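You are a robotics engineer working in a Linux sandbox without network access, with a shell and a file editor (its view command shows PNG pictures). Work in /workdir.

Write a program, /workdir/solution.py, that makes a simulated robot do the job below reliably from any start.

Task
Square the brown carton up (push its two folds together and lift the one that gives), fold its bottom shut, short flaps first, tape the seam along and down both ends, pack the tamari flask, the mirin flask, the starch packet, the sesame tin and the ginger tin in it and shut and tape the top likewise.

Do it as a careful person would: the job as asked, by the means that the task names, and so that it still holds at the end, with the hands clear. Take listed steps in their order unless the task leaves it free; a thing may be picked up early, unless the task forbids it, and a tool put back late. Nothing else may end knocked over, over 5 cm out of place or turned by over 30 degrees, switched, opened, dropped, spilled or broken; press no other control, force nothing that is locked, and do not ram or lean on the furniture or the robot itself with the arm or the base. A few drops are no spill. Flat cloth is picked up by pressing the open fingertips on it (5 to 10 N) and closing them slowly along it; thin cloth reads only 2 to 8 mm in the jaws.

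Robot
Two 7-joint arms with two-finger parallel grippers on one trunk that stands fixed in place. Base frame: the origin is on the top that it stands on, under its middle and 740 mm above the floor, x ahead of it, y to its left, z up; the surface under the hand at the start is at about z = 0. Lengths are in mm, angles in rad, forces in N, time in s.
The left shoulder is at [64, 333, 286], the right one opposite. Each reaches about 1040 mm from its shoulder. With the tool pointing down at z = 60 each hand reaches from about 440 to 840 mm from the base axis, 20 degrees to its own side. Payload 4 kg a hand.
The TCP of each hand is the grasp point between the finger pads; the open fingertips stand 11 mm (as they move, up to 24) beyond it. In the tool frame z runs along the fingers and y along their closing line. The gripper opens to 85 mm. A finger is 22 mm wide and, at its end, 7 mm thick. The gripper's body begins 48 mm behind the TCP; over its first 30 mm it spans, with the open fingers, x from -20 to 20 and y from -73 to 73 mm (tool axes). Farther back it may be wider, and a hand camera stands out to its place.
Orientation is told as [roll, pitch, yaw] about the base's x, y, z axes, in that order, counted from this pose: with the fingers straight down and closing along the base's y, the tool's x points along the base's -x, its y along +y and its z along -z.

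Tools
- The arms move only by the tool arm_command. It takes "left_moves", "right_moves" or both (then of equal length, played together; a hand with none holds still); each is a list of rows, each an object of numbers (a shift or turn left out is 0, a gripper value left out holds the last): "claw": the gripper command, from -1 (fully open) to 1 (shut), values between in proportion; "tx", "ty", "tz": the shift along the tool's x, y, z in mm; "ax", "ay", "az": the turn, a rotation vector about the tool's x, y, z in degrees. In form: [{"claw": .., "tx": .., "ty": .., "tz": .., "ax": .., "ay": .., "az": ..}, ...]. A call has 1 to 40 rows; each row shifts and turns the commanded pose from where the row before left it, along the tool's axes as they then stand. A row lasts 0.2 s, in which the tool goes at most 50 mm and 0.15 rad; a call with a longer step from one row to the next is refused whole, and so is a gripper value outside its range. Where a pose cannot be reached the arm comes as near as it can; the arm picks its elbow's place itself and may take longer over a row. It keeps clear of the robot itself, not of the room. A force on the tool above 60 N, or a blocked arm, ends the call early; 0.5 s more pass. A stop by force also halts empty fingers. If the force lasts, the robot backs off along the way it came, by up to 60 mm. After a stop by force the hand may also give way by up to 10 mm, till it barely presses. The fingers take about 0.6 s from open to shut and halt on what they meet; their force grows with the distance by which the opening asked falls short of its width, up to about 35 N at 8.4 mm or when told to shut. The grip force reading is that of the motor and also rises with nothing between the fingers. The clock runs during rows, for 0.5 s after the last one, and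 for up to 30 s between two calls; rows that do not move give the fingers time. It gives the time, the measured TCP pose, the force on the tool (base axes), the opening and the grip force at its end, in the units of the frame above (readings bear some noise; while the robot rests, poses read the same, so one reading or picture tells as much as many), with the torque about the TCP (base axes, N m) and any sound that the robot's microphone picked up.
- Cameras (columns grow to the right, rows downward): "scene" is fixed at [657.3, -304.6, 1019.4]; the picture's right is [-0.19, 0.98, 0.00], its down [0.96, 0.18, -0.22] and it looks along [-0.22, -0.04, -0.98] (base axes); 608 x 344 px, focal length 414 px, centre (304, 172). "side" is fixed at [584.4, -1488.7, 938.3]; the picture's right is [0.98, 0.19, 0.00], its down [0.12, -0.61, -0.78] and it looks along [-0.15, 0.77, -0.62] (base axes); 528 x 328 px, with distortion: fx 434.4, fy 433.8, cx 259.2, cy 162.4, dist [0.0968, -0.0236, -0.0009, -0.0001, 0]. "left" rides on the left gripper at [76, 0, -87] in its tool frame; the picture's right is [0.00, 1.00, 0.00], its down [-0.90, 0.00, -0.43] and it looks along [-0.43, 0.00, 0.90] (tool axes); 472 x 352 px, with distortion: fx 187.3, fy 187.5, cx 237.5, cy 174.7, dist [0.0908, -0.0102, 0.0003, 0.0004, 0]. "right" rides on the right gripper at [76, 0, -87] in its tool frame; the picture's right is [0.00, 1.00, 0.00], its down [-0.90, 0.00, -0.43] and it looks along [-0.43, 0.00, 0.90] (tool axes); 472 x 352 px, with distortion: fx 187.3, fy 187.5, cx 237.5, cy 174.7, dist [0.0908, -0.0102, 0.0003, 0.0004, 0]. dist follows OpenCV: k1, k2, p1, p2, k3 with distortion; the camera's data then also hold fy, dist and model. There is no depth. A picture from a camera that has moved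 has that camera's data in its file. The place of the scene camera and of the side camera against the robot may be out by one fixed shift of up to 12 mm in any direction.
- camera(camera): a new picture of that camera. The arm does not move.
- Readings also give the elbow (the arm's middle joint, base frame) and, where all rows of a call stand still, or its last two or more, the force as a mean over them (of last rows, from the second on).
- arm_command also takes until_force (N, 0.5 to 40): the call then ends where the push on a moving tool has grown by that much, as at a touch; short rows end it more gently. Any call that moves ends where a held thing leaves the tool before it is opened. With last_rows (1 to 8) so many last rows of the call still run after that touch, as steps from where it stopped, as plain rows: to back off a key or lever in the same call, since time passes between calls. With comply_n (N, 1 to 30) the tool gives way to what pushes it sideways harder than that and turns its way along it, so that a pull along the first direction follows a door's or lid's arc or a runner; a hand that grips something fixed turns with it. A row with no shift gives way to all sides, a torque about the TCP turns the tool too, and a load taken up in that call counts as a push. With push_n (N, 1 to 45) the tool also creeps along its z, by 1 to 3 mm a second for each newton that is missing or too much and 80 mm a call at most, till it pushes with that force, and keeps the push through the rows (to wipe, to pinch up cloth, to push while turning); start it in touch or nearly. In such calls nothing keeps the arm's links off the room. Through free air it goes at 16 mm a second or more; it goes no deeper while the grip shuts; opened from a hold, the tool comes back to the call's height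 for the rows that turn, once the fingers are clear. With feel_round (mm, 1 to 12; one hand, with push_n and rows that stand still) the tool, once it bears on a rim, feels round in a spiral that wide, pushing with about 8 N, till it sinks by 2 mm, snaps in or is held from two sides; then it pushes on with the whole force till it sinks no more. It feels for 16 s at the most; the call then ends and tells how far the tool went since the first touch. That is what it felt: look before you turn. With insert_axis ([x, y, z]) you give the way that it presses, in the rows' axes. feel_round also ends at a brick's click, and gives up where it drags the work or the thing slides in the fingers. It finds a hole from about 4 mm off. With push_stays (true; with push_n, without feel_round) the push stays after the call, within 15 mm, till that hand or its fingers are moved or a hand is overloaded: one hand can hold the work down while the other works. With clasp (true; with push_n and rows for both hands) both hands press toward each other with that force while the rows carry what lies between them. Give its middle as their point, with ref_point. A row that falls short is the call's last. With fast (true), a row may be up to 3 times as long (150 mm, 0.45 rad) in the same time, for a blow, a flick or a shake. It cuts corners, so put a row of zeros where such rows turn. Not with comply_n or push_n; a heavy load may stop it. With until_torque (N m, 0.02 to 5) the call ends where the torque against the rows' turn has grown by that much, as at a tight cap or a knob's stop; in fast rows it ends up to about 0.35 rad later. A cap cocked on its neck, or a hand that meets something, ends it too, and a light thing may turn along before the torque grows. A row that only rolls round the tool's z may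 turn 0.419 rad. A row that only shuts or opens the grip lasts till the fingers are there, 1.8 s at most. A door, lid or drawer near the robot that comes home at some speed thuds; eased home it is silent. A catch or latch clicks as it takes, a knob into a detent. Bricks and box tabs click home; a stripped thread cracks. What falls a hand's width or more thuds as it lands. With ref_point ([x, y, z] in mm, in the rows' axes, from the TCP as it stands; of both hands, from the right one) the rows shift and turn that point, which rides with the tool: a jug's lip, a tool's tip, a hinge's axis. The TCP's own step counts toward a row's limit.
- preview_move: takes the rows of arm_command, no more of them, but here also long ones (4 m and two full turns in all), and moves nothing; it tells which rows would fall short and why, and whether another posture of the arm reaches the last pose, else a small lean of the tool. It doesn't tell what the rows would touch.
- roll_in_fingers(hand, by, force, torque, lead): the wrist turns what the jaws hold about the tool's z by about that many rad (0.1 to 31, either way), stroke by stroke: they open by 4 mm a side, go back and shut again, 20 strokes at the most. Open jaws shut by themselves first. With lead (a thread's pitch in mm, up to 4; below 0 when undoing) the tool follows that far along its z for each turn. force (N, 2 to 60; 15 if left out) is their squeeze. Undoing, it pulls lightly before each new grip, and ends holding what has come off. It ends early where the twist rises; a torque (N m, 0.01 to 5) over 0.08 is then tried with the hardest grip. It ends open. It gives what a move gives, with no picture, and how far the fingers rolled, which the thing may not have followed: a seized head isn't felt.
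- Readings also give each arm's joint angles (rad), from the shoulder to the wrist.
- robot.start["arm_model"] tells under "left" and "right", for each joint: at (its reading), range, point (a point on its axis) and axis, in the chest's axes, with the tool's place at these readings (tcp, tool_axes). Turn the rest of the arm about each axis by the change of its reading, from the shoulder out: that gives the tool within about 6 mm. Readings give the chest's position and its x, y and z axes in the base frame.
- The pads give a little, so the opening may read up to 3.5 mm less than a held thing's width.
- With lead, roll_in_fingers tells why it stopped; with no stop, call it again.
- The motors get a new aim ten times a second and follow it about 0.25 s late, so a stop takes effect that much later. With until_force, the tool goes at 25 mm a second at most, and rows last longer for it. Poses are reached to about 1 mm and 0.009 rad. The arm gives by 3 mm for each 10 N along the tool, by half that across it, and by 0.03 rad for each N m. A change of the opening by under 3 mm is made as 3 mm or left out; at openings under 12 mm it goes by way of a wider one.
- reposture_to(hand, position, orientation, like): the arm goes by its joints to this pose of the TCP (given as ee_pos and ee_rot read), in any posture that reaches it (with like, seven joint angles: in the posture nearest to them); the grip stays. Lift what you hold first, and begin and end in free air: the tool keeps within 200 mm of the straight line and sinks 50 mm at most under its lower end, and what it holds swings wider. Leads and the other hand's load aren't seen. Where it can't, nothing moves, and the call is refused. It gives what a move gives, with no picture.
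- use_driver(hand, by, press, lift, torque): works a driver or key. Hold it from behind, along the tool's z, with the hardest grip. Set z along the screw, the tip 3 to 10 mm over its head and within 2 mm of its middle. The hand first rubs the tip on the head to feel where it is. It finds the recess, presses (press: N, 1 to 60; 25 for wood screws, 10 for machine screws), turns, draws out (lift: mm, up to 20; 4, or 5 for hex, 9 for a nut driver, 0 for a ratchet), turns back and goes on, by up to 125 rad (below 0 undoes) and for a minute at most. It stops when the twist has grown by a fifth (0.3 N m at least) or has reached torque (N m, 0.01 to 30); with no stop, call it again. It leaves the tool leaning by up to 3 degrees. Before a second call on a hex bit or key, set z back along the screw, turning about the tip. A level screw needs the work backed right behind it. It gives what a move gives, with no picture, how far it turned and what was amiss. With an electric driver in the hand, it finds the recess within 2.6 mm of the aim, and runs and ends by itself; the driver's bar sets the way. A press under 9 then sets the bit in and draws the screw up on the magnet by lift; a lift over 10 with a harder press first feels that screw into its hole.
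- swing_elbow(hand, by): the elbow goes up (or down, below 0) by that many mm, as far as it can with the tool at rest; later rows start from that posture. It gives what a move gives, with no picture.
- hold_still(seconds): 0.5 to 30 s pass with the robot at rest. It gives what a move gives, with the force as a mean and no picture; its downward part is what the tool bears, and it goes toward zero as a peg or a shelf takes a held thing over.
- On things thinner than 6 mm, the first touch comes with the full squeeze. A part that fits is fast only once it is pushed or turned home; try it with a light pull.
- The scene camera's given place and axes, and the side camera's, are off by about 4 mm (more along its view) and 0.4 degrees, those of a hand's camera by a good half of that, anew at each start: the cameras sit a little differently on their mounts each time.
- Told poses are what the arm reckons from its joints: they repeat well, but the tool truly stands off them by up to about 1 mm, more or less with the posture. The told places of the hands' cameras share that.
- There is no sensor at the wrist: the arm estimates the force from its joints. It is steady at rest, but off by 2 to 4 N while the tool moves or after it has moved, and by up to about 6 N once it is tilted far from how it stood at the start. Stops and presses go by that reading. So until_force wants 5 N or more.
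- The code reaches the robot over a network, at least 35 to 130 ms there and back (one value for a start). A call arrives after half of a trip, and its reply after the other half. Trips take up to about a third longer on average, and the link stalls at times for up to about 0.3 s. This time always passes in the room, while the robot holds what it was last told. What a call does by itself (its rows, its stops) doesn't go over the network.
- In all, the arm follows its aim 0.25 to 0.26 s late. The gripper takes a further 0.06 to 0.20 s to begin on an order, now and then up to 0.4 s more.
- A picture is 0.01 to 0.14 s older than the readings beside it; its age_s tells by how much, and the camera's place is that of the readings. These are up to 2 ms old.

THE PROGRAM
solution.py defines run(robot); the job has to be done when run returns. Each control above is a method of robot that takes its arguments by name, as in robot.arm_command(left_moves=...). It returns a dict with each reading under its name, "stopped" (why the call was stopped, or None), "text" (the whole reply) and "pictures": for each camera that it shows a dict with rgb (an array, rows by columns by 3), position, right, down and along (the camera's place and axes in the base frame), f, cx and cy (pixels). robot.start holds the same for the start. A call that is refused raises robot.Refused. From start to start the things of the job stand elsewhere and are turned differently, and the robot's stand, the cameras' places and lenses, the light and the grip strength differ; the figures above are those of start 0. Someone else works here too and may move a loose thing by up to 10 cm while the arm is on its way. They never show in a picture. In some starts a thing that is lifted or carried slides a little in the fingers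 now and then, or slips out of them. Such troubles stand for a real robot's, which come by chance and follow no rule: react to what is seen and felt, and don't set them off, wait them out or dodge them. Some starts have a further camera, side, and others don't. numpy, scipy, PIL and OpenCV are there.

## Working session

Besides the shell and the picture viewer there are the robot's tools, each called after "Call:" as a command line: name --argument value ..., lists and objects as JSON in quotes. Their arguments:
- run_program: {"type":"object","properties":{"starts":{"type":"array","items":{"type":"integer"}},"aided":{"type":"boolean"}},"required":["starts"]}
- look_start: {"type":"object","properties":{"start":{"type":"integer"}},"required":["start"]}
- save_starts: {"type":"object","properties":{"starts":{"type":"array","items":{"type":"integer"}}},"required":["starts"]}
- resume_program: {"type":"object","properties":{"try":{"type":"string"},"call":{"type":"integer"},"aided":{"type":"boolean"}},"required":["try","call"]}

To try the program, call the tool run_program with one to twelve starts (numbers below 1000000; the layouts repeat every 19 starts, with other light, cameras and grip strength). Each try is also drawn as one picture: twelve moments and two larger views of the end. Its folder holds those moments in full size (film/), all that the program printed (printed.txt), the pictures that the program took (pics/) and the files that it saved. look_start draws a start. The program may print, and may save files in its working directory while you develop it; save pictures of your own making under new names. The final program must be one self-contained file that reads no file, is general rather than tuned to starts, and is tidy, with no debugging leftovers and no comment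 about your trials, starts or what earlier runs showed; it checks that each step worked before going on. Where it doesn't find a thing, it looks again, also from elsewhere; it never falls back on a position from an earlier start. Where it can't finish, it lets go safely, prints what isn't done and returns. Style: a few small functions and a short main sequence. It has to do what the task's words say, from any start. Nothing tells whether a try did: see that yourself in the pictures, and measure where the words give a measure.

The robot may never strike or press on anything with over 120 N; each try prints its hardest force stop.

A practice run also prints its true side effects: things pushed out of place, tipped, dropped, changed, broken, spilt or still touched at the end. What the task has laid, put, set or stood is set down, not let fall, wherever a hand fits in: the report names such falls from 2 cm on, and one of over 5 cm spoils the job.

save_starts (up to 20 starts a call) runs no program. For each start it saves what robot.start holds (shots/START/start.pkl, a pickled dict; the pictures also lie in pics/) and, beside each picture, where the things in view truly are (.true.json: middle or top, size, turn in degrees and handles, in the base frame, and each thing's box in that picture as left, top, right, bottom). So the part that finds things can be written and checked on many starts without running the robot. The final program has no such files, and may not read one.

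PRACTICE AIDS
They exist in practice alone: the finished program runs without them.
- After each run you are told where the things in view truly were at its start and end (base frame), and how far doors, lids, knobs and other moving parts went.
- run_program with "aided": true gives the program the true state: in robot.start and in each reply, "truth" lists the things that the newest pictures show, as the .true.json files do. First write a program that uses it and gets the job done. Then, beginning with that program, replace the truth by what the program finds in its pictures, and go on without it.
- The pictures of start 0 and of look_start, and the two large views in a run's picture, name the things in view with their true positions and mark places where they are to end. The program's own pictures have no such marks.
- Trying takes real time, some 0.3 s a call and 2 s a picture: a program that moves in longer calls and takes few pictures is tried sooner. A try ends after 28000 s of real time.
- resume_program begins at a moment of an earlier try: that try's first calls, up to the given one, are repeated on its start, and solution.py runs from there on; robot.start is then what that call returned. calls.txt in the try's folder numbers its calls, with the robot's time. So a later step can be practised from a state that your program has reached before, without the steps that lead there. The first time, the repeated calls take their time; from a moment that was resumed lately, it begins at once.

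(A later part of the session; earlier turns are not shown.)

View /workdir/v/a.png

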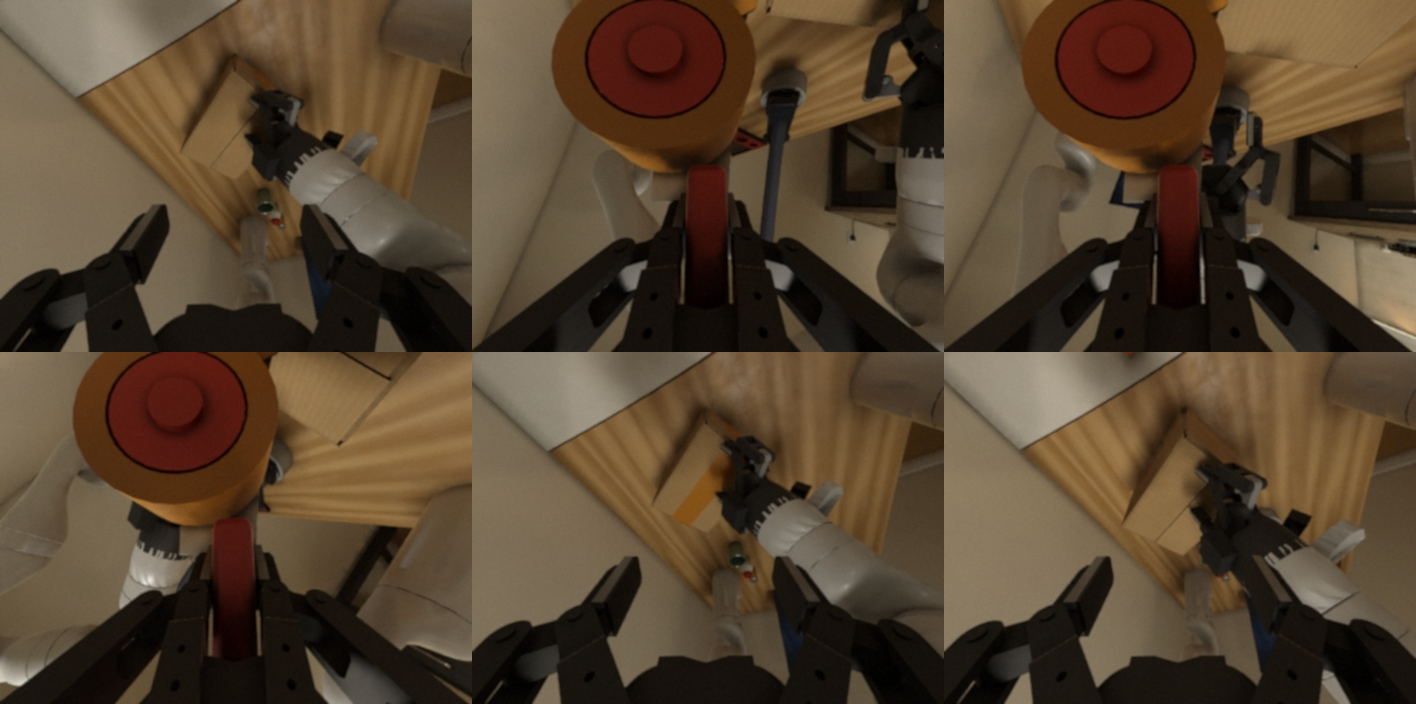

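```bash
cd /workdir; ls; wc -l src/*.py prog.py; cat src/a_base.py
```

```text
__pycache__
build.sh
data.py
dev.py
dry.py
dv.py
ed.py
ev.sh
lg.sh
lib.py
mont.py
old
pics
plan.py
prog.py
runs
shots
solution.py
src
start0
steps.py
tm.py
util.py
v
whole.py
   302 src/a_base.py
   284 src/b_vision.py
   627 src/c_steps.py
  1213 prog.py
  2426 total
"""Square up a flat carton, tape its bottom, pack five goods into it and tape its top.

Lengths are in mm and angles in degrees; poses are 4 x 4 matrices in the table frame, which is
the base frame turned so that x runs along the table and y toward the wall.
"""
import re
from collections import namedtuple
from contextlib import suppress
from functools import partial

import cv2
import numpy as np
from scipy.spatial.transform import Rotation

L, R = HANDS = 'left', 'right'
X, Y, Z = np.eye(3)
inv = np.linalg.inv


class Trouble(Exception):
    """A step did not go as planned."""


class Blocked(Trouble):
    """The robot refused a move."""


def check(good, complaint):
    if not good:
        raise Trouble(complaint)


# ---------------------------------------------------------------- geometry

def sin(degrees):
    return np.sin(np.radians(degrees))


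def cos(degrees):
    return np.cos(np.radians(degrees))


def unit(vector):
    return np.asarray(vector, float) / np.linalg.norm(vector)


def pose(point, axes=np.eye(3)):
    frame = np.eye(4)
    frame[:3, :3], frame[:3, 3] = axes, point
    return frame


def shift(*offset):
    return pose(np.ravel(offset))


def turn(axis, degrees):
    return pose(0, Rotation.from_rotvec(axis * np.radians(degrees)).as_matrix())


def spot(x, y, yaw, z=0):
    return shift(x, y, z) @ turn(Z, yaw)


def aim(point, z, x=None, y=None):
    """The frame at a point with this z axis and its x (or y) axis near the one given."""
    z = unit(z)
    x = np.cross(y, z) if x is None else np.asarray(x, float)
    x = unit(x - z * (x @ z))
    return pose(point, np.column_stack([x, np.cross(z, x), z]))


def at(frame, points):
    return np.asarray(points, float) @ frame[:3, :3].T + frame[:3, 3]


def raised(frame, height):
    return shift(0, 0, height) @ frame


def backed(tool, distance):
    return tool @ shift(0, 0, -distance)


def rotation_between(a, b):
    return Rotation.from_matrix(a[:3, :3].T @ b[:3, :3]).as_rotvec()


def blend(a, b, share):
    part = Rotation.from_rotvec(rotation_between(a, b) * share).as_matrix()
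    return pose(a[:3, 3] + share * (b[:3, 3] - a[:3, 3]), a[:3, :3] @ part)


def gap(a, b):
    """Distance and angle between two poses."""
    return np.linalg.norm(a[:3, 3] - b[:3, 3]), np.degrees(np.linalg.norm(rotation_between(a, b)))


def near(a, b, distance, angle):
    return np.all(np.less(gap(a, b), (distance, angle)))


# ---------------------------------------------------------------- arms and hands

BASE = turn(Z, 45)
DOWN = aim(0, -Z, x=X)
CAMERA = aim([76, 0, -87], [-.431, 0, .902], x=Y)
SHOULDER = {L: at(BASE, [60, 330, 286]), R: at(BASE, [60, -330, 286])}
UPPER_ARM, FOREARM, WRIST = 421, 314.4, 309.5
JOINT_RANGE = np.array([3.05, 2.2, 3.05, 2.53, 3.05, 2.04, 3.05])


def tip(width):
    """How far the fingertips stand beyond the TCP at this opening."""
    return 24 - 57 * (1 - np.sqrt(1 - ((width / 2 - 5) / 57) ** 2))


def lean(toward_x, toward_y, spin):
    """Fingers down with the camera at heading spin, and the wrist leaning toward +x and +y."""
    return turn(X, -toward_y) @ turn(Y, toward_x) @ turn(Z, spin) @ DOWN


def slant(heading, angle, spin=0):
    """Fingers slanting toward a heading; the camera is on that side, or spin from it."""
    return turn(Z, heading) @ turn(Y, -angle) @ turn(Z, spin) @ DOWN


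def touch(frame, attitude, point, normal=Z, width=0):
    """The tool pose whose fingertips lie against the plane through a point of the frame."""
    across = np.abs(normal @ attitude[:3, :3])
    stand_off = 10 * across[0] + (width / 2 + 6) * across[1]
    return backed(frame @ shift(point + normal * stand_off) @ attitude, tip(width))


def watch(eye, target, top, tilt):
    """The tool pose whose camera sees the target tilt degrees above the picture's middle."""
    view = aim(eye, np.subtract(target, eye), y=-np.asarray(top, float))
    return view @ turn(X, -tilt) @ inv(CAMERA)


def limbs(hand, tool, swivel=0):
    """Elbow and wrist, from the shoulder, with the elbow swivelled out of its highest place."""
    wrist = at(tool, [0, 0, -WRIST]) - SHOULDER[hand]
    span, along = np.clip(np.linalg.norm(wrist), 110, 735), unit(wrist)
    up = unit(Z - along * along[2])
    foot = (UPPER_ARM ** 2 - FOREARM ** 2 + span ** 2) / (2 * span)
    outward = up * cos(swivel) + np.cross(along, up) * sin(swivel)
    return foot * along + np.sqrt(UPPER_ARM ** 2 - foot ** 2) * outward, wrist


def posture(hand, tool, swivel=0):
    """The joint angles (rad) that put the tool there with the elbow up."""
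    elbow, wrist = (point @ BASE[:3, :3] for point in limbs(hand, tool, swivel))
    q1, q2 = np.arctan2(elbow[1], elbow[0]), np.arccos(elbow[2] / UPPER_ARM)
    if elbow[:2] @ wrist[:2] < 0:
        q1, q2 = q1 - np.copysign(np.pi, q1), -q2
    upper = Rotation.from_euler('ZY', [q1, q2]).as_matrix()
    forearm = unit(wrist - elbow) @ upper
    q3, q4 = np.arctan2(forearm[1], forearm[0]), np.arccos(forearm[2])
    lower = upper @ Rotation.from_euler('ZY', [q3, q4]).as_matrix()
    rest = lower.T @ (inv(BASE) @ tool @ turn(Z, 180))[:3, :3]
    q5, q6, q7 = Rotation.from_matrix(rest).as_euler('ZYZ')
    side = 1 if hand == L else -1
    return np.array([-side * q1, q2, side * q3, q4, side * q5, q6, side * q7])


def reaches(hand, *tools):
    """Whether the arm takes all these poses with some play left in its joints."""
    return all(np.linalg.norm(limbs(hand, tool)[1]) < 725
               and np.all(np.abs(posture(hand, tool)) < JOINT_RANGE - .06) for tool in tools)


def hand_balls(tool, width):
    """Centres and radii of balls that fill the hand."""
    end = tip(width)
    finger = [(x, width / 2 + 3.5, end - z, 4.5) for x in (-6, 6) for z in (4, 12, 20)]
    finger += [(x, width / 2 + 8, end - 32, 8) for x in (-6, 6)]
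    finger += [(0, width / 2 + 12, end - 48, 14), (0, width / 5 + 40, -58, 16),
               (0, width / 8 + 46, -74, 17), (55, 25, -175, 20)]
    body = [(0, 0, -68, 21), (76, 0, -97, 24), (50, 0, -115, 14), (-52, 0, -118, 24)]
    body += [(0, 0, -z, 42) for z in range(100, 320, 35)]
    balls = np.vstack([finger, np.multiply(finger, [1, -1, 1, 1]), body])
    return at(tool, balls[:, :3]), balls[:, 3]


def clearance(hand, tool, width, blocks):
    """The hand's distance from its own arm and from blocks, each a frame on the table and a size."""
    centres, radii = hand_balls(tool, width)
    elbow = limbs(hand, tool)[0]
    arm = SHOULDER[hand] + np.vstack([np.linspace(-250 * Z, 0, 6), np.linspace(0, .8 * elbow, 8)])
    distances = [np.linalg.norm(centres[:, None] - arm, axis=2).min(axis=1) - 65]
    for frame, size in blocks:
        half = np.divide(size, 2)
        outside = np.abs(at(inv(frame), centres) - half * Z) - half
        distances.append(np.linalg.norm(np.maximum(outside, 0), axis=1))
    return (np.array(distances) - radii).min()


class Bot:
    """The robot, steered by poses in the table frame."""

    def __init__(self, robot):
        self.robot, self.state = robot, robot.start
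        self.goal = {hand: self.tool(hand) for hand in HANDS}
        self.mounts = {hand: mount_error(View(robot.start['pictures'][hand]), self.tool(hand),
                                         self.width(hand)) for hand in HANDS}
        self.carrying = self.box = None
        self.places, self.homes = {}, {}  # where things were last seen, and where tools belong

    def tool(self, hand):
        axes = Rotation.from_euler('xyz', self.state[hand + '_ee_rot']).as_matrix()
        return BASE @ pose(self.state[hand + '_ee_pos'], axes) @ turn(Y, 180)

    def force(self, hand):
        return BASE[:3, :3] @ self.state[hand + '_force']

    def width(self, hand):
        return self.state[hand + '_gripper_width']

    def call(self, control, **arguments):
        """Use a control, and tell what stopped it short, if anything."""
        try:
            self.state = getattr(self.robot, control)(**arguments)
        except self.robot.Refused as refusal:
            raise Blocked(f'a move was refused: {refusal}')
        stop = self.state['stopped'] or ('out of reach' in self.state['text'] and 'out of reach')
        if stop or 'push_n' in arguments:
            self.goal.update({hand: self.tool(hand) for hand in HANDS
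                              if self.state['stopped'] or hand + '_moves' in arguments})
        return stop

    def move(self, left=None, right=None, jaws=None, step=45, swing=8, wait=0, **options):
        """Play a pose or a list of poses on each hand; jaws holds new openings by hand."""
        paths = {hand: list(np.reshape(path, (-1, 4, 4)))
                 for hand, path in zip(HANDS, (left, right)) if path is not None}
        tracks = {hand: [self.goal[hand]] for hand in paths}
        for stations in zip(*paths.values()):
            legs = [(track, track[-1], end) for track, end in zip(tracks.values(), stations)]
            count = max(int(max(np.divide(gap(a, b), (step, swing))) + .999) for _, a, b in legs)
            for track, a, b in legs:
                track += [blend(a, b, share) for share in np.linspace(0, 1, max(count, 1) + 1)[1:]]
        for track in tracks.values():
            track += [track[-1]] * wait
        for first in range(0, len(track) - 1, 40):
            parts = {hand: track[first:first + 41] for hand, track in tracks.items()}
            self.goal.update({hand: part[-1] for hand, part in parts.items()})
            moves = {hand + '_moves': rows(part, (jaws or {}).get(hand)) for hand, part in parts.items()}
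            stop = self.call('arm_command', **moves, **options)
            parted = re.search(r'row (\d+) \((\w+) hand\): the held thing left', stop or '')
            if parted and not (self.carrying and parted[2] == R):  # a hand that only pressed came free
                rest = {hand: track[first + int(parted[1]):] for hand, track in tracks.items()}
                return self.move(**rest, jaws=jaws, step=step, **options)
            if stop and 'until_force' in options:
                return
            check(not stop, stop)

    def go(self, hand, path, width=None, **options):
        self.move(**{hand: path}, jaws={hand: width}, **options)

    def feel(self, hand, tool, step=5):
        """Go toward a pose, and stop at a touch."""
        self.go(hand, tool, step=step, until_force=9)

    def grip(self, hand, width):
        self.go(hand, self.goal[hand], width)

    def grip_both(self, left, right):
        self.move(self.goal[L], self.goal[R], {L: left, R: right}, wait=3)

    def travel(self, hand, tool, swivel=0):
        """Go through free air by the joints, into the elbow-up posture."""
        def reposture(goal):
            target = inv(BASE) @ goal @ turn(Y, 180)
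            stop = self.call('reposture_to', hand=hand, position=target[:3, 3].tolist(),
                             orientation=Rotation.from_matrix(target[:3, :3]).as_euler('xyz').tolist(),
                             like=posture(hand, goal, swivel).tolist())
            check(not stop, stop)
            self.goal[hand] = goal

        if not near(self.goal[hand], tool, .1, .1):
            try:
                reposture(tool)
            except Blocked:
                reposture(raised(blend(self.goal[hand], tool, .5), 50))
                reposture(tool)

    def look(self, camera):
        picture = self.robot.camera(camera=camera)['pictures'][camera]
        hands = [(self.tool(hand), self.width(hand)) for hand in HANDS]
        return View(picture, hands, self.mounts[camera])


def rows(track, width):
    """The arm_command rows that lead along a list of poses."""
    result = []
    for a, b in zip(track, track[1:]):
        step = *(inv(a) @ b)[:3, 3], *np.degrees(rotation_between(a, b))
        result.append(dict(zip(('tx', 'ty', 'tz', 'ax', 'ay', 'az'), map(float, step))))
    if width is not None:
        result[0]['claw'] = float(np.clip(1 - 2 * width / 85, -1, 1))
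    return result
```

```bash
cd /workdir; cat src/b_vision.py
```

```text
# ---------------------------------------------------------------- seeing

def tones(rgb):
    """Lightness and two colour differences; exposure and colour cast only add constants to them."""
    mix = np.float32([[.15, 1, 0], [.3, -1, -1], [.05, 0, 1]])
    return np.log(np.asarray(rgb, np.float32) + 15) @ mix


def blur(image, sigma):
    return cv2.GaussianBlur(image, (0, 0), sigma)


class View:
    """A picture, read at points of the room."""

    def __init__(self, picture, hands=(), mount=0):
        self.picture, self.layers = picture, {}
        axes = np.column_stack([picture[axis] for axis in ('right', 'down', 'along')])
        self.frame = BASE @ pose(picture['position'], axes) @ shift(mount)
        self.eye = self.frame[:3, 3]
        self.tones = tones(picture['rgb'])
        self.free = np.ones(self.tones.shape[:2], np.float32)
        for tool, width in hands:
            self.mask(*hand_balls(tool, width))
        slopes = blur(np.log(picture['rgb'].astype(np.float32) + 15), .7)
        gx, gy = (cv2.Sobel(slopes, -1, *order, scale=1 / 8) for order in ((1, 0), (0, 1)))
        strength = np.sqrt((gx * gx + gy * gy).sum(axis=2) + 1e-9)
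        doubled = np.dstack([(gx * gx - gy * gy).sum(axis=2), (2 * gx * gy).sum(axis=2)])
        self.edges = doubled * (self.free / strength / (blur(strength, 3) + .02))[..., None]

    def mask(self, centres, radii):
        """Blank out what these balls hide."""
        depths = at(inv(self.frame), centres)[:, 2]
        for pixel, radius, depth in zip(self.pixels(centres, pose(0)), radii, depths):
            if depth > radius + 30:
                cv2.circle(self.free, pixel.astype(int).tolist(), int((radius + 5) * self.picture['f'] / depth), 0, -1)

    def pixels(self, points, frames):
        """Columns and rows of points, for each of the frames that they may belong to."""
        picture, to_camera = self.picture, (inv(self.frame) @ frames).astype(np.float32)
        flat = np.reshape(points, (-1, 3)).astype(np.float32)
        x, y, z = np.moveaxis(to_camera[..., :3, :3] @ flat.T + to_camera[..., :3, 3:], -2, 0)
        x, y = x / np.maximum(z, 1), y / np.maximum(z, 1)
        k1, k2 = np.float32(picture.get('dist', (0, 0))[:2])
        square = np.minimum(x * x + y * y, 4)
        scale = picture['f'] * (1 + k1 * square + k2 * square ** 2)
        pixels = np.stack([x * scale + picture['cx'], y * scale + picture['cy']], axis=-1)
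        return pixels.reshape(*np.shape(frames)[:-2], *np.shape(points)[:-1], 2).astype(np.float32)

    def read(self, layer, pixels, sigma=.5):
        """A layer's values at pixels, blurred by about sigma pixels; zero outside the picture."""
        key = layer, round(2 * np.log2(max(sigma, .5)))
        if key not in self.layers:
            self.layers[key] = blur(getattr(self, layer), 2 ** (key[1] / 2))
        table = pixels.reshape(-1, pixels.shape[-2], 2)
        values = [cv2.remap(self.layers[key], table[first:first + 30000], None, cv2.INTER_LINEAR)
                  for first in range(0, len(table), 30000)]
        return np.concatenate(values).reshape(*pixels.shape[:-1], -1)

    def spread(self, frames, length):
        """How many pixels a length takes up at the frames' place."""
        return length * self.picture['f'] / np.linalg.norm(frames[:, :3, 3].mean(axis=0) - self.eye)

    def edge_fit(self, lines, frames, slack):
        """For each frame and each short line, how clearly an edge runs along it."""
        start, end = (self.pixels(lines[..., index, :], frames) for index in (0, 1))
        dx, dy = np.moveaxis(end - start, -1, 0)
        seen = self.read('edges', (start + end) / 2, self.spread(frames, slack))
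        along = seen[..., 0] * (dy * dy - dx * dx) - seen[..., 1] * 2 * dx * dy
        return np.tanh(along / (dx * dx + dy * dy + .05))

    def colour_fit(self, look, frames, slack):
        """For each frame, the correlation of the tones seen at a look's spots with its own."""
        def covariance(a, b):
            sums = [np.einsum('fs,fsc->fc', weights, values) for values in (a, b)]
            return np.einsum('fs,fsc,fsc->f', weights, a, b) - (sums[0] * sums[1]).sum(axis=1) / total

        pixels = self.pixels(look.spots, frames)
        seen = self.read('tones', pixels, self.spread(frames, slack))
        own = np.broadcast_to(look.tones, seen.shape)
        weights = self.read('free', pixels)[..., 0] * look.weights
        total = weights.sum(axis=1) + 1e-6
        contrast = covariance(own, own)
        scale = np.sqrt(np.maximum((covariance(seen, seen) + .1 * contrast) * contrast, 1e-3))
        return covariance(seen, own) / scale * np.minimum(1, 1.25 * total / look.weights.sum())


def around(reach, step, swing, notch):
    """A grid of slides and turns in the x-y plane."""
    slides, turns = (size * np.arange(-round(span / size), round(span / size) + 1) for span, size in ((reach, step), (swing, notch)))
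    frames = np.tile([turn(Z, angle) for angle in turns], (len(slides), len(slides), 1, 1, 1))
    frames[..., 0, 3], frames[..., 1, 3] = slides[:, None, None], slides[:, None]
    return frames.reshape(-1, 4, 4)


def best_frame(rate, middle, reach, step, swing, notch):
    """The best rated frame near a given one, and its rating; the leaders of each round go on to a finer one."""
    frames = middle @ around(reach, step, swing, notch)
    while True:
        ratings = rate(frames, step / 3)
        leaders = np.argsort(-ratings)[:len(frames) // 80 + 4]
        if step < .5:
            return frames[leaders[0]], ratings[leaders[0]]
        step, notch = step * .55, notch * .55
        frames = (frames[leaders, None] @ around(step, step, notch, notch)).reshape(-1, 4, 4)


def trace(corners, spacing):
    """Short lines, as pairs of points, spread along a chain of corners."""
    corners, lines = np.asarray(corners, float), []
    for a, b in zip(corners, corners[1:]):
        count = max(1, round(np.linalg.norm(b - a) / spacing))
        lines += [a + (b - a) * (index + .5) / count + np.outer([-1, 1], unit(b - a)) for index in range(count)]
    return np.array(lines)


def mount_error(view, tool, width):
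    """How far a hand's camera sits from its told place, judged by the edges of the finger pads."""
    inner = trace([(11, 0, 0), (-11, 0, 0), (-11, 0, -37)], 4)
    side = trace([(11, 2, 0), (11, 7, 0), (11, 7, -37), (11, 2, -37), (11, 2, 0)], 3)
    pad = np.vstack([inner, side]) + [0, width / 2, tip(width)]
    lines, offset = np.vstack([pad, pad * [1, -1, 1]]), 0
    for step, count in ((1, 11), (.4, 3), (.15, 3)):
        offsets = offset + step * (np.argwhere(np.ones([2 * count + 1] * 3)) - count)
        frames = tool @ np.array([shift(offset) for offset in offsets])
        ratings = view.edge_fit(lines, frames, step / 2).mean(axis=1)
        offset = offsets[ratings.argmax()]
    NOTE.append(ratings.max())
    return -offset @ CAMERA[:3, :3] * (ratings.max() > .55)


def oblong(x0, x1, y0, y1):
    return [(x0, y0), (x1, y0), (x1, y1), (x0, y1)]


def disc(x, y, radius):
    return [(x + radius * cos(angle), y + radius * sin(angle)) for angle in range(0, 360, 15)]


Look = namedtuple('Look', 'lines spots tones weights cell trust least')
GREY, LABEL, KRAFT, RED = (170, 170, 170), (205, 205, 195), (150, 115, 75), (175, 50, 50)


def painted(cell, trust, least, *faces):
    """How a thing looks from above: faces (outline, height, colour) painted in turn over the table.

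    It is sampled once a cell, trust tells how much its colours count beside its edges, and least
    is the lowest rating that counts as a find.
    """
    spots, colours, weights, lines = [], [], [], []
    for x, y in around(12 * cell, cell, 0, 1)[:, :2, 3]:
        depths = [cv2.pointPolygonTest(np.float32(outline), (x, y), True) for outline, _, _ in faces]
        layers = [(0, GREY, .25)] + [(*face[1:], 1) for face, depth in zip(faces, depths) if depth > 0]
        if max(depths) > -1.5 * cell:
            height, colour, weight = layers[-1]
            spots, colours, weights = spots + [(x, y, height)], colours + [colour], weights + [weight]
    for outline, height, _ in faces:
        spacing = min(cell, cv2.arcLength(np.float32(outline), True) / 22)
        lines.append(trace([(*corner, height) for corner in (*outline, outline[0])], spacing))
    return Look(np.vstack(lines), np.array(spots), tones(colours), np.float32(weights), cell, trust, least)


def flask(body, cap):
    neck = [(23, -13), (39, -7.5), (39, 7.5), (23, 13)]
    return painted(6.7, 1.2, 1.03, (neck, 22, body), (oblong(-54, 23.5, -16, 16), 28, body),
                   (oblong(-44.5, 16, -11, 11), 33, LABEL), (oblong(39.5, 54, -10, 10), 22, cap))


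def tin(radius, height, body):
    return painted(6, 1.2, 1.03, (disc(0, 0, radius), height, body), (oblong(-17, 17, -10, 10), height, LABEL))


LOOKS = {'tamari flask': flask((40, 30, 30), RED),
         'mirin flask': flask((180, 140, 45), LABEL),
         'starch packet': painted(8, .25, .65, (oblong(-37, 37, -21, 21), 36, (180, 140, 90))),
         'sesame tin': tin(22.5, 38, (55, 125, 90)),
         'ginger tin': tin(21.5, 40, (210, 115, 60)),
         'carton': painted(20, .5, .56, (oblong(-167, -33, -117, 117), 7, KRAFT),
                           (oblong(-27, 167, -120, 120), 13, KRAFT), (oblong(-170, 170, -48, 48), 12, KRAFT)),
         'tape gun': painted(14, .8, .85, (oblong(-150, -22, -28, -8), 42, RED), (disc(36.5, 9.5, 54), 55, (185, 120, 55)),
                             (disc(36.5, 9.5, 38), 55, RED), (disc(142, -50.5, 11.5), 55, (45, 45, 45)))}


def locate(views, name, middle, reach, swing=180):
    """The frame of a thing that lies within this reach and swing of the middle, or None."""
    def rate(frames, slack):
        return np.mean([view.edge_fit(look.lines, frames, slack).mean(axis=1)
                        + view.colour_fit(look, frames, slack) * look.trust for view in views], axis=0)

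    look = LOOKS[name]
    frame, rating = best_frame(rate, middle, reach, min(1.4 * look.cell, 20), swing, 20)
    NOTE.append(rating - look.least)
    return frame if rating > look.least else None
NOTE=[]

def locate_held_gun(view, expected):
    """The frame of the tape gun, which can slide and turn along the jaws that hold it, or None."""
    def rate(frames, slack):
        return view.edge_fit(choices, frames, slack).mean(axis=2).max(axis=1)

    hub = shift(36.5, 0, 55) @ turn(X, 90)
    rings = [[(*corner, z) for corner in disc(36.5, 9.5, radius)] for radius, z in ((54, 55), (38, 55), (14, 59))]
    lines = np.vstack([trace(ring, 15) for ring in rings] + [trace([(-22, -25, 42), (-22, -11, 42)], 2)])
    choices = np.array([at(inv(hub), lines + aside * Y) for aside in np.linspace(-5, 5, 11)])
    frame, rating = best_frame(rate, expected @ hub, 24, 3, 15, 3)
    NOTE.append(rating)
    return frame @ inv(hub) if rating > .4 else None


# The standing carton's frame lies under its middle, x along the seam. Flap angles count inward
# from upright and are listed for the sides +x, -x, +y and -y; bare is a flap's length without tape.

Box = namedtuple('Box', 'frame top flaps bare', defaults=[72])


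def panel(top, side, angle=None, length=72):
    """The corners of a flap at an angle, or without one of the wall under it."""
    distance, half, fold = (102, 70, top - 6) if side < 2 else (72, 100, top - 2)
    hinge = turn(Z, (0, 180, 90, -90)[side]) @ shift(distance, 0, fold)
    if angle is None:
        return at(hinge, [(2, y * (half + 2), z) for y, z in ((-1, 0), (-1, -fold), (1, -fold), (1, 0))])
    return at(hinge @ turn(Y, -angle), [(0, y * (half - 2), z) for y, z in ((-1, 0), (-1, length), (1, length), (1, 0))])


def in_sight(points, eye, panels):
    """Which points no panel hides from the eye."""
    free = np.ones(points.shape[:-1], bool)
    for a, b, _, d in panels:
        axes = inv(np.column_stack([b - a, d - a, unit(np.cross(b - a, d - a))]))
        source, ends = axes @ (eye - a), (points - a) @ axes.T
        hits = source + (ends - source) * source[2] / (source[2] - ends[..., 2:] + 1e-9)
        free &= (ends[..., 2] * np.sign(source[2]) > -3) | (np.abs(hits[..., :2] - .5).max(axis=-1) > .5)
    return free


def locate_box(views, expected):
    """The standing carton with the angles of its upper flaps, or None."""
    def sighted(outlines, others):
        """The lines of some alternative outlines, and per view which of them can be seen."""
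        lines = np.array([trace(outline, 15) for outline in outlines])
        shown = [in_sight(lines.mean(axis=2), at(inv(frame), view.eye), others)
                 & (view.read('free', view.pixels(lines.mean(axis=2), frame))[..., 0] > .5) for view in views]
        return lines, shown

    def support(lines, shown, frames, slack):
        return sum((view.edge_fit(lines, frames, slack) * seen).sum(axis=-1) for view, seen in zip(views, shown))

    def flap_choices(side, changes):
        others = walls + [panel(top, other, flaps[other]) for other in range(4) if other != side]
        return sighted([panel(top, side, flaps[side] + change, expected.bare) for change in changes], others)

    def rate(frames, slack):
        total = sum(support(*part, frames, slack).max(axis=1) for part in parts)
        return total / (sum(np.mean(shown, axis=1).sum() for _, shown in parts) + 20)

    frame, top, flaps = expected.frame, expected.top, list(expected.flaps)
    walls = [panel(top, side) for side in range(4)]
    for reach, step, swing, play in ((110, 11, 28, [0]), (12, 4, 6, range(-9, 10, 3)), (4, 2, 2, range(-4, 5, 2))):
        panels = walls + [panel(top, side, flaps[side]) for side in range(4)]
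        parts = [sighted([wall], panels) for wall in walls] + [flap_choices(side, play) for side in range(4)]
        frame, rating = best_frame(rate, frame, reach, step, swing, step / 2)
        for side in (2, 3) if min(flaps[2:]) > 45 else (2, 3, 0, 1):
            changes = np.arange(-90, 91, 2) - flaps[side]
            fits = support(*flap_choices(side, changes), frame[None], step / 3)[0]
            flaps[side] += changes[np.argmax(fits - np.abs(changes) / 15)]
    NOTE.append(rating)
    return expected._replace(frame=frame, flaps=tuple(flaps)) if rating > .35 else None


def is_taped(views, box):
    """Whether a strip that is redder than the card beside it covers the seam and both ends."""
    def redness(view, point):
        reds = view.read('tones', view.pixels(point + np.outer([-10, 10, -46, 46], Y), frame), 1)[:, 1]
        return reds[:2].min() - reds[2:].mean()

    def covered(point, normal):
        NOTE.append(max(redness(view, point) for view in views if (at(inv(frame), view.eye) - point) @ normal > 0))
        return any(redness(view, point) > .04 for view in views
                   if (at(inv(frame), view.eye) - point) @ normal > 0)

    frame, top = box.frame, box.top
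    seam = [covered([x, 0, top], Z) for x in range(-90, 91, 30)]  # glare may hide it here and there
    return sum(seam) >= 5 and all(covered([104 * side, 0, top - 26], side * X) for side in (1, -1))
```

```bash
cd /workdir; sed -n 1,330p src/c_steps.py
```

```text
# ---------------------------------------------------------------- finding things, and trying again

OPENING, WORK, LANDING = spot(230, 225, 105), spot(250, 145, 120), spot(265, 160, 85)
CARTON_AREA, GUN_AREA, GOODS_AREA = shift(800, -50, 0), shift(1030, 0, 0), shift(560, -20, 0)
LOOKOUT = {L: watch([130, 340, 430], [235, 150, 90], -Z, 10),
           R: watch([430, 60, 430], [235, 150, 90], -Z, 10)}
REST = shift(-30, 270, 400) @ lean(0, 0, 90)


def toward_shoulder(tool):
    """The pose, drawn in toward the right shoulder as far as the arm's reach asks."""
    wrist = limbs(R, tool)[1]
    return shift(-unit(wrist) * max(0, np.linalg.norm(wrist) - 715)) @ tool


def survey(bot, *names):
    """Look the table over from above until the places of these things are known."""
    usual = {'carton': CARTON_AREA, 'tape gun': GUN_AREA}.get(names[0], GOODS_AREA)
    first, second = ((-110, -80), (50, 10)), ((-120, 60), (20, -130))
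    rounds = [(usual, first, 250), (usual, second, 340)]
    rounds += [(area, first, 340) for area in (GOODS_AREA, CARTON_AREA) if area is not usual]
    bot.grip(R, 85)
    for area, stations, reach in rounds:
        views = []
        for x, y in stations:
            tool = watch([x, y, 470], [x / 2, y / 2 + 10, 0], Y, 12)
            bot.travel(R, toward_shoulder(area @ tool))
            views.append(bot.look(R))
        for name in names:
            frame = None if name in bot.places else locate(views, name, area, reach)
            if frame is not None:
                bot.places[name] = frame
        missing = [name for name in names if name not in bot.places]
        if not missing:
            return
    raise Trouble('cannot find the ' + ', the '.join(missing))


def close_in(bot, name, hover):
    """Bring the right hand to hover(frame) until its camera finds the thing where it is expected."""
    for _ in range(4):
        if name not in bot.places:
            survey(bot, name)
        expected = bot.places.pop(name)
        bot.travel(R, hover(expected))
        seen = locate([bot.look(R)], name, expected, 110, 40)
        if seen is not None:
            bot.places[name] = seen
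            if gap(seen, expected)[0] < 15:
                if not near(hover(seen), hover(expected), 40, 15):
                    bot.travel(R, hover(seen))
                return seen
    raise Trouble(f'cannot make out the {name} from close by')


def find_box(bot, hands=(R, L), **expected):
    """Look at the standing carton, expecting these changes, with the hands that are free."""
    for rise in (0, 70):
        for hand in hands:
            bot.grip(hand, 85)
            bot.travel(hand, raised(LOOKOUT[hand], rise))
        box = locate_box([bot.look(hand) for hand in hands], bot.box._replace(**expected))
        if box:
            bot.box = box
            return box
    raise Trouble('cannot find the standing carton')


def back_off(bot, hands=HANDS):
    """Set down what is still carried, let go, and draw the hands up out of the way."""
    if bot.carrying == 'tape gun' and bot.width(R) > 15:
        stow_gun(bot)
    if bot.carrying and bot.width(R) > 2:
        bot.feel(R, raised(bot.goal[R], 20 - bot.goal[R][2, 3]))
    bot.carrying = None
    for hand in hands:
        tool = bot.goal[hand] = bot.tool(hand)
        if tool[2, 3] < 300:
            bot.grip(hand, min(85, bot.width(hand) + 12))
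            clear = raised(backed(tool, 25), 90)
            homeward = 70 * unit(SHOULDER[hand] + 400 * Z - clear[:3, 3])
            with suppress(Trouble):
                bot.go(hand, [backed(tool, 25), clear, shift(homeward) @ clear], step=25)


def retry(step, bot, *arguments, hands=HANDS):
    """Run a step; after trouble back its hands off, look at the standing carton and repeat it."""
    for _ in range(3):
        try:
            return step(bot, *arguments)
        except Trouble as trouble:
            print(f'Trying again: {trouble}.')
            back_off(bot, hands)
            if hands == HANDS:
                find_box(bot)
    return step(bot, *arguments)


# ---------------------------------------------------------------- squaring up
# The flat carton's frame lies under its middle, y pointing from the bottom flaps to the top flaps.

UPSIDE_DOWN, UPRIGHT = 169, 100  # heights of the standing carton's upper folds


def pinch(hinge, along=0, slope=0):
    """The tool pose that pinches a flap; the hinge's y axis runs out along the flap."""
    return hinge @ shift(along, 55, 0) @ turn(Z, slope) @ aim(0, -Y, x=X)


def lying_flap(flat, angle):
    """Hinge of the flat carton's upper long bottom flap."""
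    return flat @ shift(70, -48, 11) @ turn(X, 180 - angle)


def standing_flap(frame, side, corner, angle):
    """Hinge of a long bottom flap when the carton stands on its top flaps, opened to a corner angle."""
    middle = side * (70 * np.array([cos(corner), sin(corner), 0]) + 2 * Y) + UPSIDE_DOWN * Z
    return frame @ shift(middle) @ turn(Z, 90 - 90 * side) @ turn(X, 90 - angle)


def close_on_flap(bot, hand):
    bot.grip(hand, 0)
    check(2 < bot.width(hand) < 6, 'the flap is not between the fingers')


def raise_flap(bot):
    """Hold the flat carton down with one finger and bend a bottom flap up with the other."""
    def straddle(flat, roll, width, press, y=-25):
        """The hand rolled about its holding fingertip, which stands at y on the carton."""
        def tool(x, roll):
            hand = aim([0, -width / 2, tip(width)], -Z, x=X)
            return flat @ shift(x, y, 13 - press) @ turn(X, -roll) @ hand

        reached = (x for x in (60, 35, 10) if reaches(R, raised(tool(x, -5), 60), tool(x, 55)))
        return tool(next(reached, -10), roll)

    def hover(flat):
        return toward_shoulder(raised(straddle(flat, -5, 85, 0, -45), 150))

    bot.grip(R, 85)
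    flat = close_in(bot, 'carton', hover)
    bot.go(R, straddle(flat, -5, 85, -15, -45))
    bot.go(R, [straddle(flat, -5, 85, -3, y) for y in (-45, -25)], step=5)
    bot.go(R, straddle(flat, -5, 85, 5), step=5)
    bot.grip(R, 77)
    bot.go(R, [straddle(flat, roll, 80, 8) for roll in (0, 5, 10)])
    bot.grip(R, 62)
    bot.go(R, [straddle(flat, roll, 65, 8, -32) for roll in range(14, 57, 6)])
    check(bot.state['right_grip_force'] > 3, 'the flap slid off the finger')
    bot.go(R, straddle(flat, 55, 85, -3), 85, wait=3)
    bot.places['carton'] = flat @ shift(0, 22, 0)
    bot.go(R, [backed(bot.goal[R], 30), hover(bot.places['carton'])])
    return close_in(bot, 'carton', hover)


def take_carton(bot, flat):
    """Pinch the raised flap; gives the hand's pose against the flap's hinge."""
    def approach(angle, along, slope):
        grasp = pinch(lying_flap(flat, angle), along, slope)
        return backed(grasp, 45), grasp

    choices = [(angle, along, slope) for angle in (30, 40, 50, 62)
               for slope in (0, 15, 28) for along in (0, -40, -75)]
    choice = next((choice for choice in choices if reaches(R, *approach(*choice))), None)
    check(choice, 'the carton lies out of reach')
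    before, grasp = approach(*choice)
    bot.grip(R, min(85, 144 * sin(choice[0] - 26) + 18))
    bot.travel(R, toward_shoulder(raised(before, 70)))
    bot.go(R, before)
    bot.go(R, grasp, step=15)
    close_on_flap(bot, R)
    bot.carrying = 'carton'
    del bot.places['carton']
    return pinch(np.eye(4), *choice[1:])


def stand_carton(bot, grasp):
    """Carry the flat carton over the goods and stand it on its top flaps in front of both arms."""
    hinge = standing_flap(OPENING, -1, 2, 28)
    lying = bot.goal[R] @ inv(grasp)
    hanging = aim([*lying[:2, 3], 255], np.cross(lying[:3, 0], Z), y=Z)
    lift = [pose(blend(lying, hanging, rise)[:3, 3], blend(lying, hanging, share)[:3, :3])
            for rise, share in ((.15, .05), (.6, .4), (1, 1))]
    bot.go(R, [toward_shoulder(frame @ grasp) for frame in lift])
    for x, y, yaw in ((680, -120, -10), (490, 20, -35), (330, 150, -65)):
        bot.travel(R, spot(x, y, yaw, 255) @ turn(X, 90) @ grasp)
    bot.travel(R, raised(hinge @ grasp, 60))
    bot.go(R, hinge @ grasp, step=15)
    check(bot.width(R) > 2, 'the carton slipped out of the fingers')
    bot.grip(R, 13)
    bot.go(R, pinch(hinge), step=10, swing=4)
    close_on_flap(bot, R)


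def unfold(bot):
    """Bring the two folds together until the corners are overbent, so that they stay square."""
    def hands(stations):
        return ([pinch(standing_flap(frame, 1, corner, 3), -70) for frame, corner in stations],
                [pinch(standing_flap(frame, -1, corner, 28)) for frame, corner in stations])

    grasp = pinch(standing_flap(OPENING, 1, 2, 0), -70)
    bot.grip(L, 20)
    bot.travel(L, raised(grasp, 60))
    bot.go(L, grasp, step=15)
    close_on_flap(bot, L)
    bot.move(*hands([(OPENING, corner) for corner in np.linspace(2, 135, 20)]), step=10, wait=10)
    bot.move(*hands([(OPENING, corner) for corner in np.linspace(135, 90, 8)]), step=10)
    bot.move(*hands([(raised(blend(OPENING, WORK, share), 4 * sin(180 * share)), 90)
                     for share in np.linspace(0, 1, 6)]), step=10)
    bot.carrying = None
    bot.grip_both(20, 20)
    bot.move(backed(bot.goal[L], 70), backed(bot.goal[R], 70), step=20)


def square_up(bot):
    bot.go(L, pose([240, 220, 380], bot.goal[L][:3, :3]))
    bot.travel(L, REST)
    retry(lambda bot: stand_carton(bot, take_carton(bot, raise_flap(bot))), bot, hands=[R])
    unfold(bot)
    bot.box = Box(WORK, UPSIDE_DOWN, (0, 0, 0, -26))
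    find_box(bot)


# ---------------------------------------------------------------- folding the flaps

HOLDING = slant(302, 26, 180)  # the left hand's attitude on the shut flaps


def shove(bot, goal):
    """Slide the open carton over the table by its short flaps."""
    def hands(frame, z):
        return [touch(frame, lean(0, 0, 180 + 90 * side), [102 * side, 0, box.top + z]) for side in (1, -1)]

    box = bot.box
    if near(box.frame, goal, 15, 6):
        return
    bot.grip_both(40, 40)
    for hand, tool in zip((R, L), hands(box.frame, 100)[::-1]):
        bot.travel(hand, tool)
    bot.move(*hands(box.frame, 30), step=20)
    bot.grip_both(0, 0)
    path = [hands(blend(box.frame, goal, share), 32) for share in np.linspace(0, 1, 8)]
    bot.move(*zip(*path), step=12, wait=2)
    bot.move(*hands(goal, 30), {L: 25, R: 25}, wait=2)
    bot.move(*hands(goal, 100))
    check(near(find_box(bot, frame=goal).frame, goal, 15, 6), 'the carton did not slide into place')


def fold_short_flaps(bot):
    """Overbend both short flaps at once, so that they stay nearly shut and the carton in place."""
    def stroke(side, toward_x, toward_y):
        return [touch(box.frame, lean(toward_x * share, toward_y * share, 90 - 90 * side),
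                      [side * (102 - inward), 0, box.top + z], 0 * Z)
                for inward, z, share in ((-28, 91, 0), (-28, 48, 0), (10, 46, .3), (35, 28, .7),
                                         (50, 1, 1), (52, -37, 1), (50, 1, 1), (50, 101, 1))]

    box = bot.box
    left, right = stroke(1, 25, 0), stroke(-1, -7, -4)
    bot.grip_both(0, 0)
    bot.travel(R, right[0])
    bot.travel(L, left[0], swivel=15)
    bot.move(left[1:5], right[1:5], step=12, wait=2)
    bot.move(left[5], right[5], step=8, wait=10)
    bot.move(left[6:], right[6:], step=20)
    check(min(find_box(bot, flaps=(70, 70, *box.flaps[2:])).flaps[:2]) > 45, 'a short flap did not fold')


def on_flap(box, side, attitude, x, angle, radius, off=0):
    """Fingertips against the outside of a long flap, at a radius from its fold."""
    normal = np.array([0, side * cos(angle), sin(angle)])
    point = np.array([x, side * (72 - radius * sin(angle)), box.top - 2 + radius * cos(angle)])
    return touch(box.frame, attitude, point + (2 + off) * normal, normal)


def on_seam(box, x, y, z, width=85):
    return touch(box.frame, HOLDING, [x, y, box.top + z], width=width)


def fold_long_flaps(bot):
    """Fold the long flaps over the short ones, and leave the left hand holding both down."""
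    def on_short_flaps(z):
        return touch(box.frame, slant(90, 15), [0, -36, box.top + z], width=85)

    box = bot.box
    left, right = partial(on_flap, box, 1, HOLDING, -20), partial(on_flap, box, -1, slant(38, 33), 35)
    first, second = box.flaps[2:]
    bot.grip_both(0, 85)
    bot.travel(L, left(first, 105, 4))
    bot.go(L, left(first, 64, 12), step=20)
    if first < 30:
        bot.travel(R, on_short_flaps(100))
        bot.go(R, [on_short_flaps(23), on_short_flaps(-30)], step=20)
    sweep = [left(angle, 63 - angle / 4) for angle in np.linspace(first, 90, 16)]
    bot.go(L, [*sweep, left(90, 40, -4)], step=6, wait=2)
    if first < 30:
        bot.go(R, [on_short_flaps(18), on_short_flaps(100)], 85, step=20)
    bot.go(R, right(second, 105, 14), 0)
    sweep = [right(angle, 52 - angle / 20) for angle in np.linspace(second, 90, 12)]
    bot.go(R, [right(second, 55, 12), *sweep, right(90, 47, -4)], step=12, wait=2)
    for z in (1, -5):
        bot.go(L, on_seam(box, -55, 0, z, 65), 65, step=8, wait=2)
    bot.go(R, right(90, 27, 110))


def press_long_flaps(bot):
    """Hold down long flaps that are already more than half shut."""
    bot.travel(L, on_seam(bot.box, -20, 72, 110))
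    bot.go(L, on_seam(bot.box, -55, 0, 70))
    bot.go(L, on_seam(bot.box, -55, 0, -5), step=8, wait=2)


# ---------------------------------------------------------------- taping
# The gun's frame lies under its middle, x from the handle to the roller, z along the roll's axle.

ROLLER = np.array([142, -50.5, 29])
GUN_GRASP = shift(-55, -17, 25.5) @ turn(Y, -39) @ DOWN
GUN_AT_HAND = spot(950, -25, 90)
GUN_AIRBORNE = spot(800, -20, 90, 171) @ GUN_GRASP
TAIL = 46  # how far the tape runs down each end


def at_hand(gun):
    return reaches(R, gun @ GUN_GRASP, backed(gun @ GUN_GRASP, 60))


def slide_gun(bot, goal):
    """Press two fingertips on the roll and slide the gun over the table."""
    def on_roll(frame, z):
        attitude = slant(-90, np.clip((frame[0, 3] - 930) / 5, 15, 52))
```

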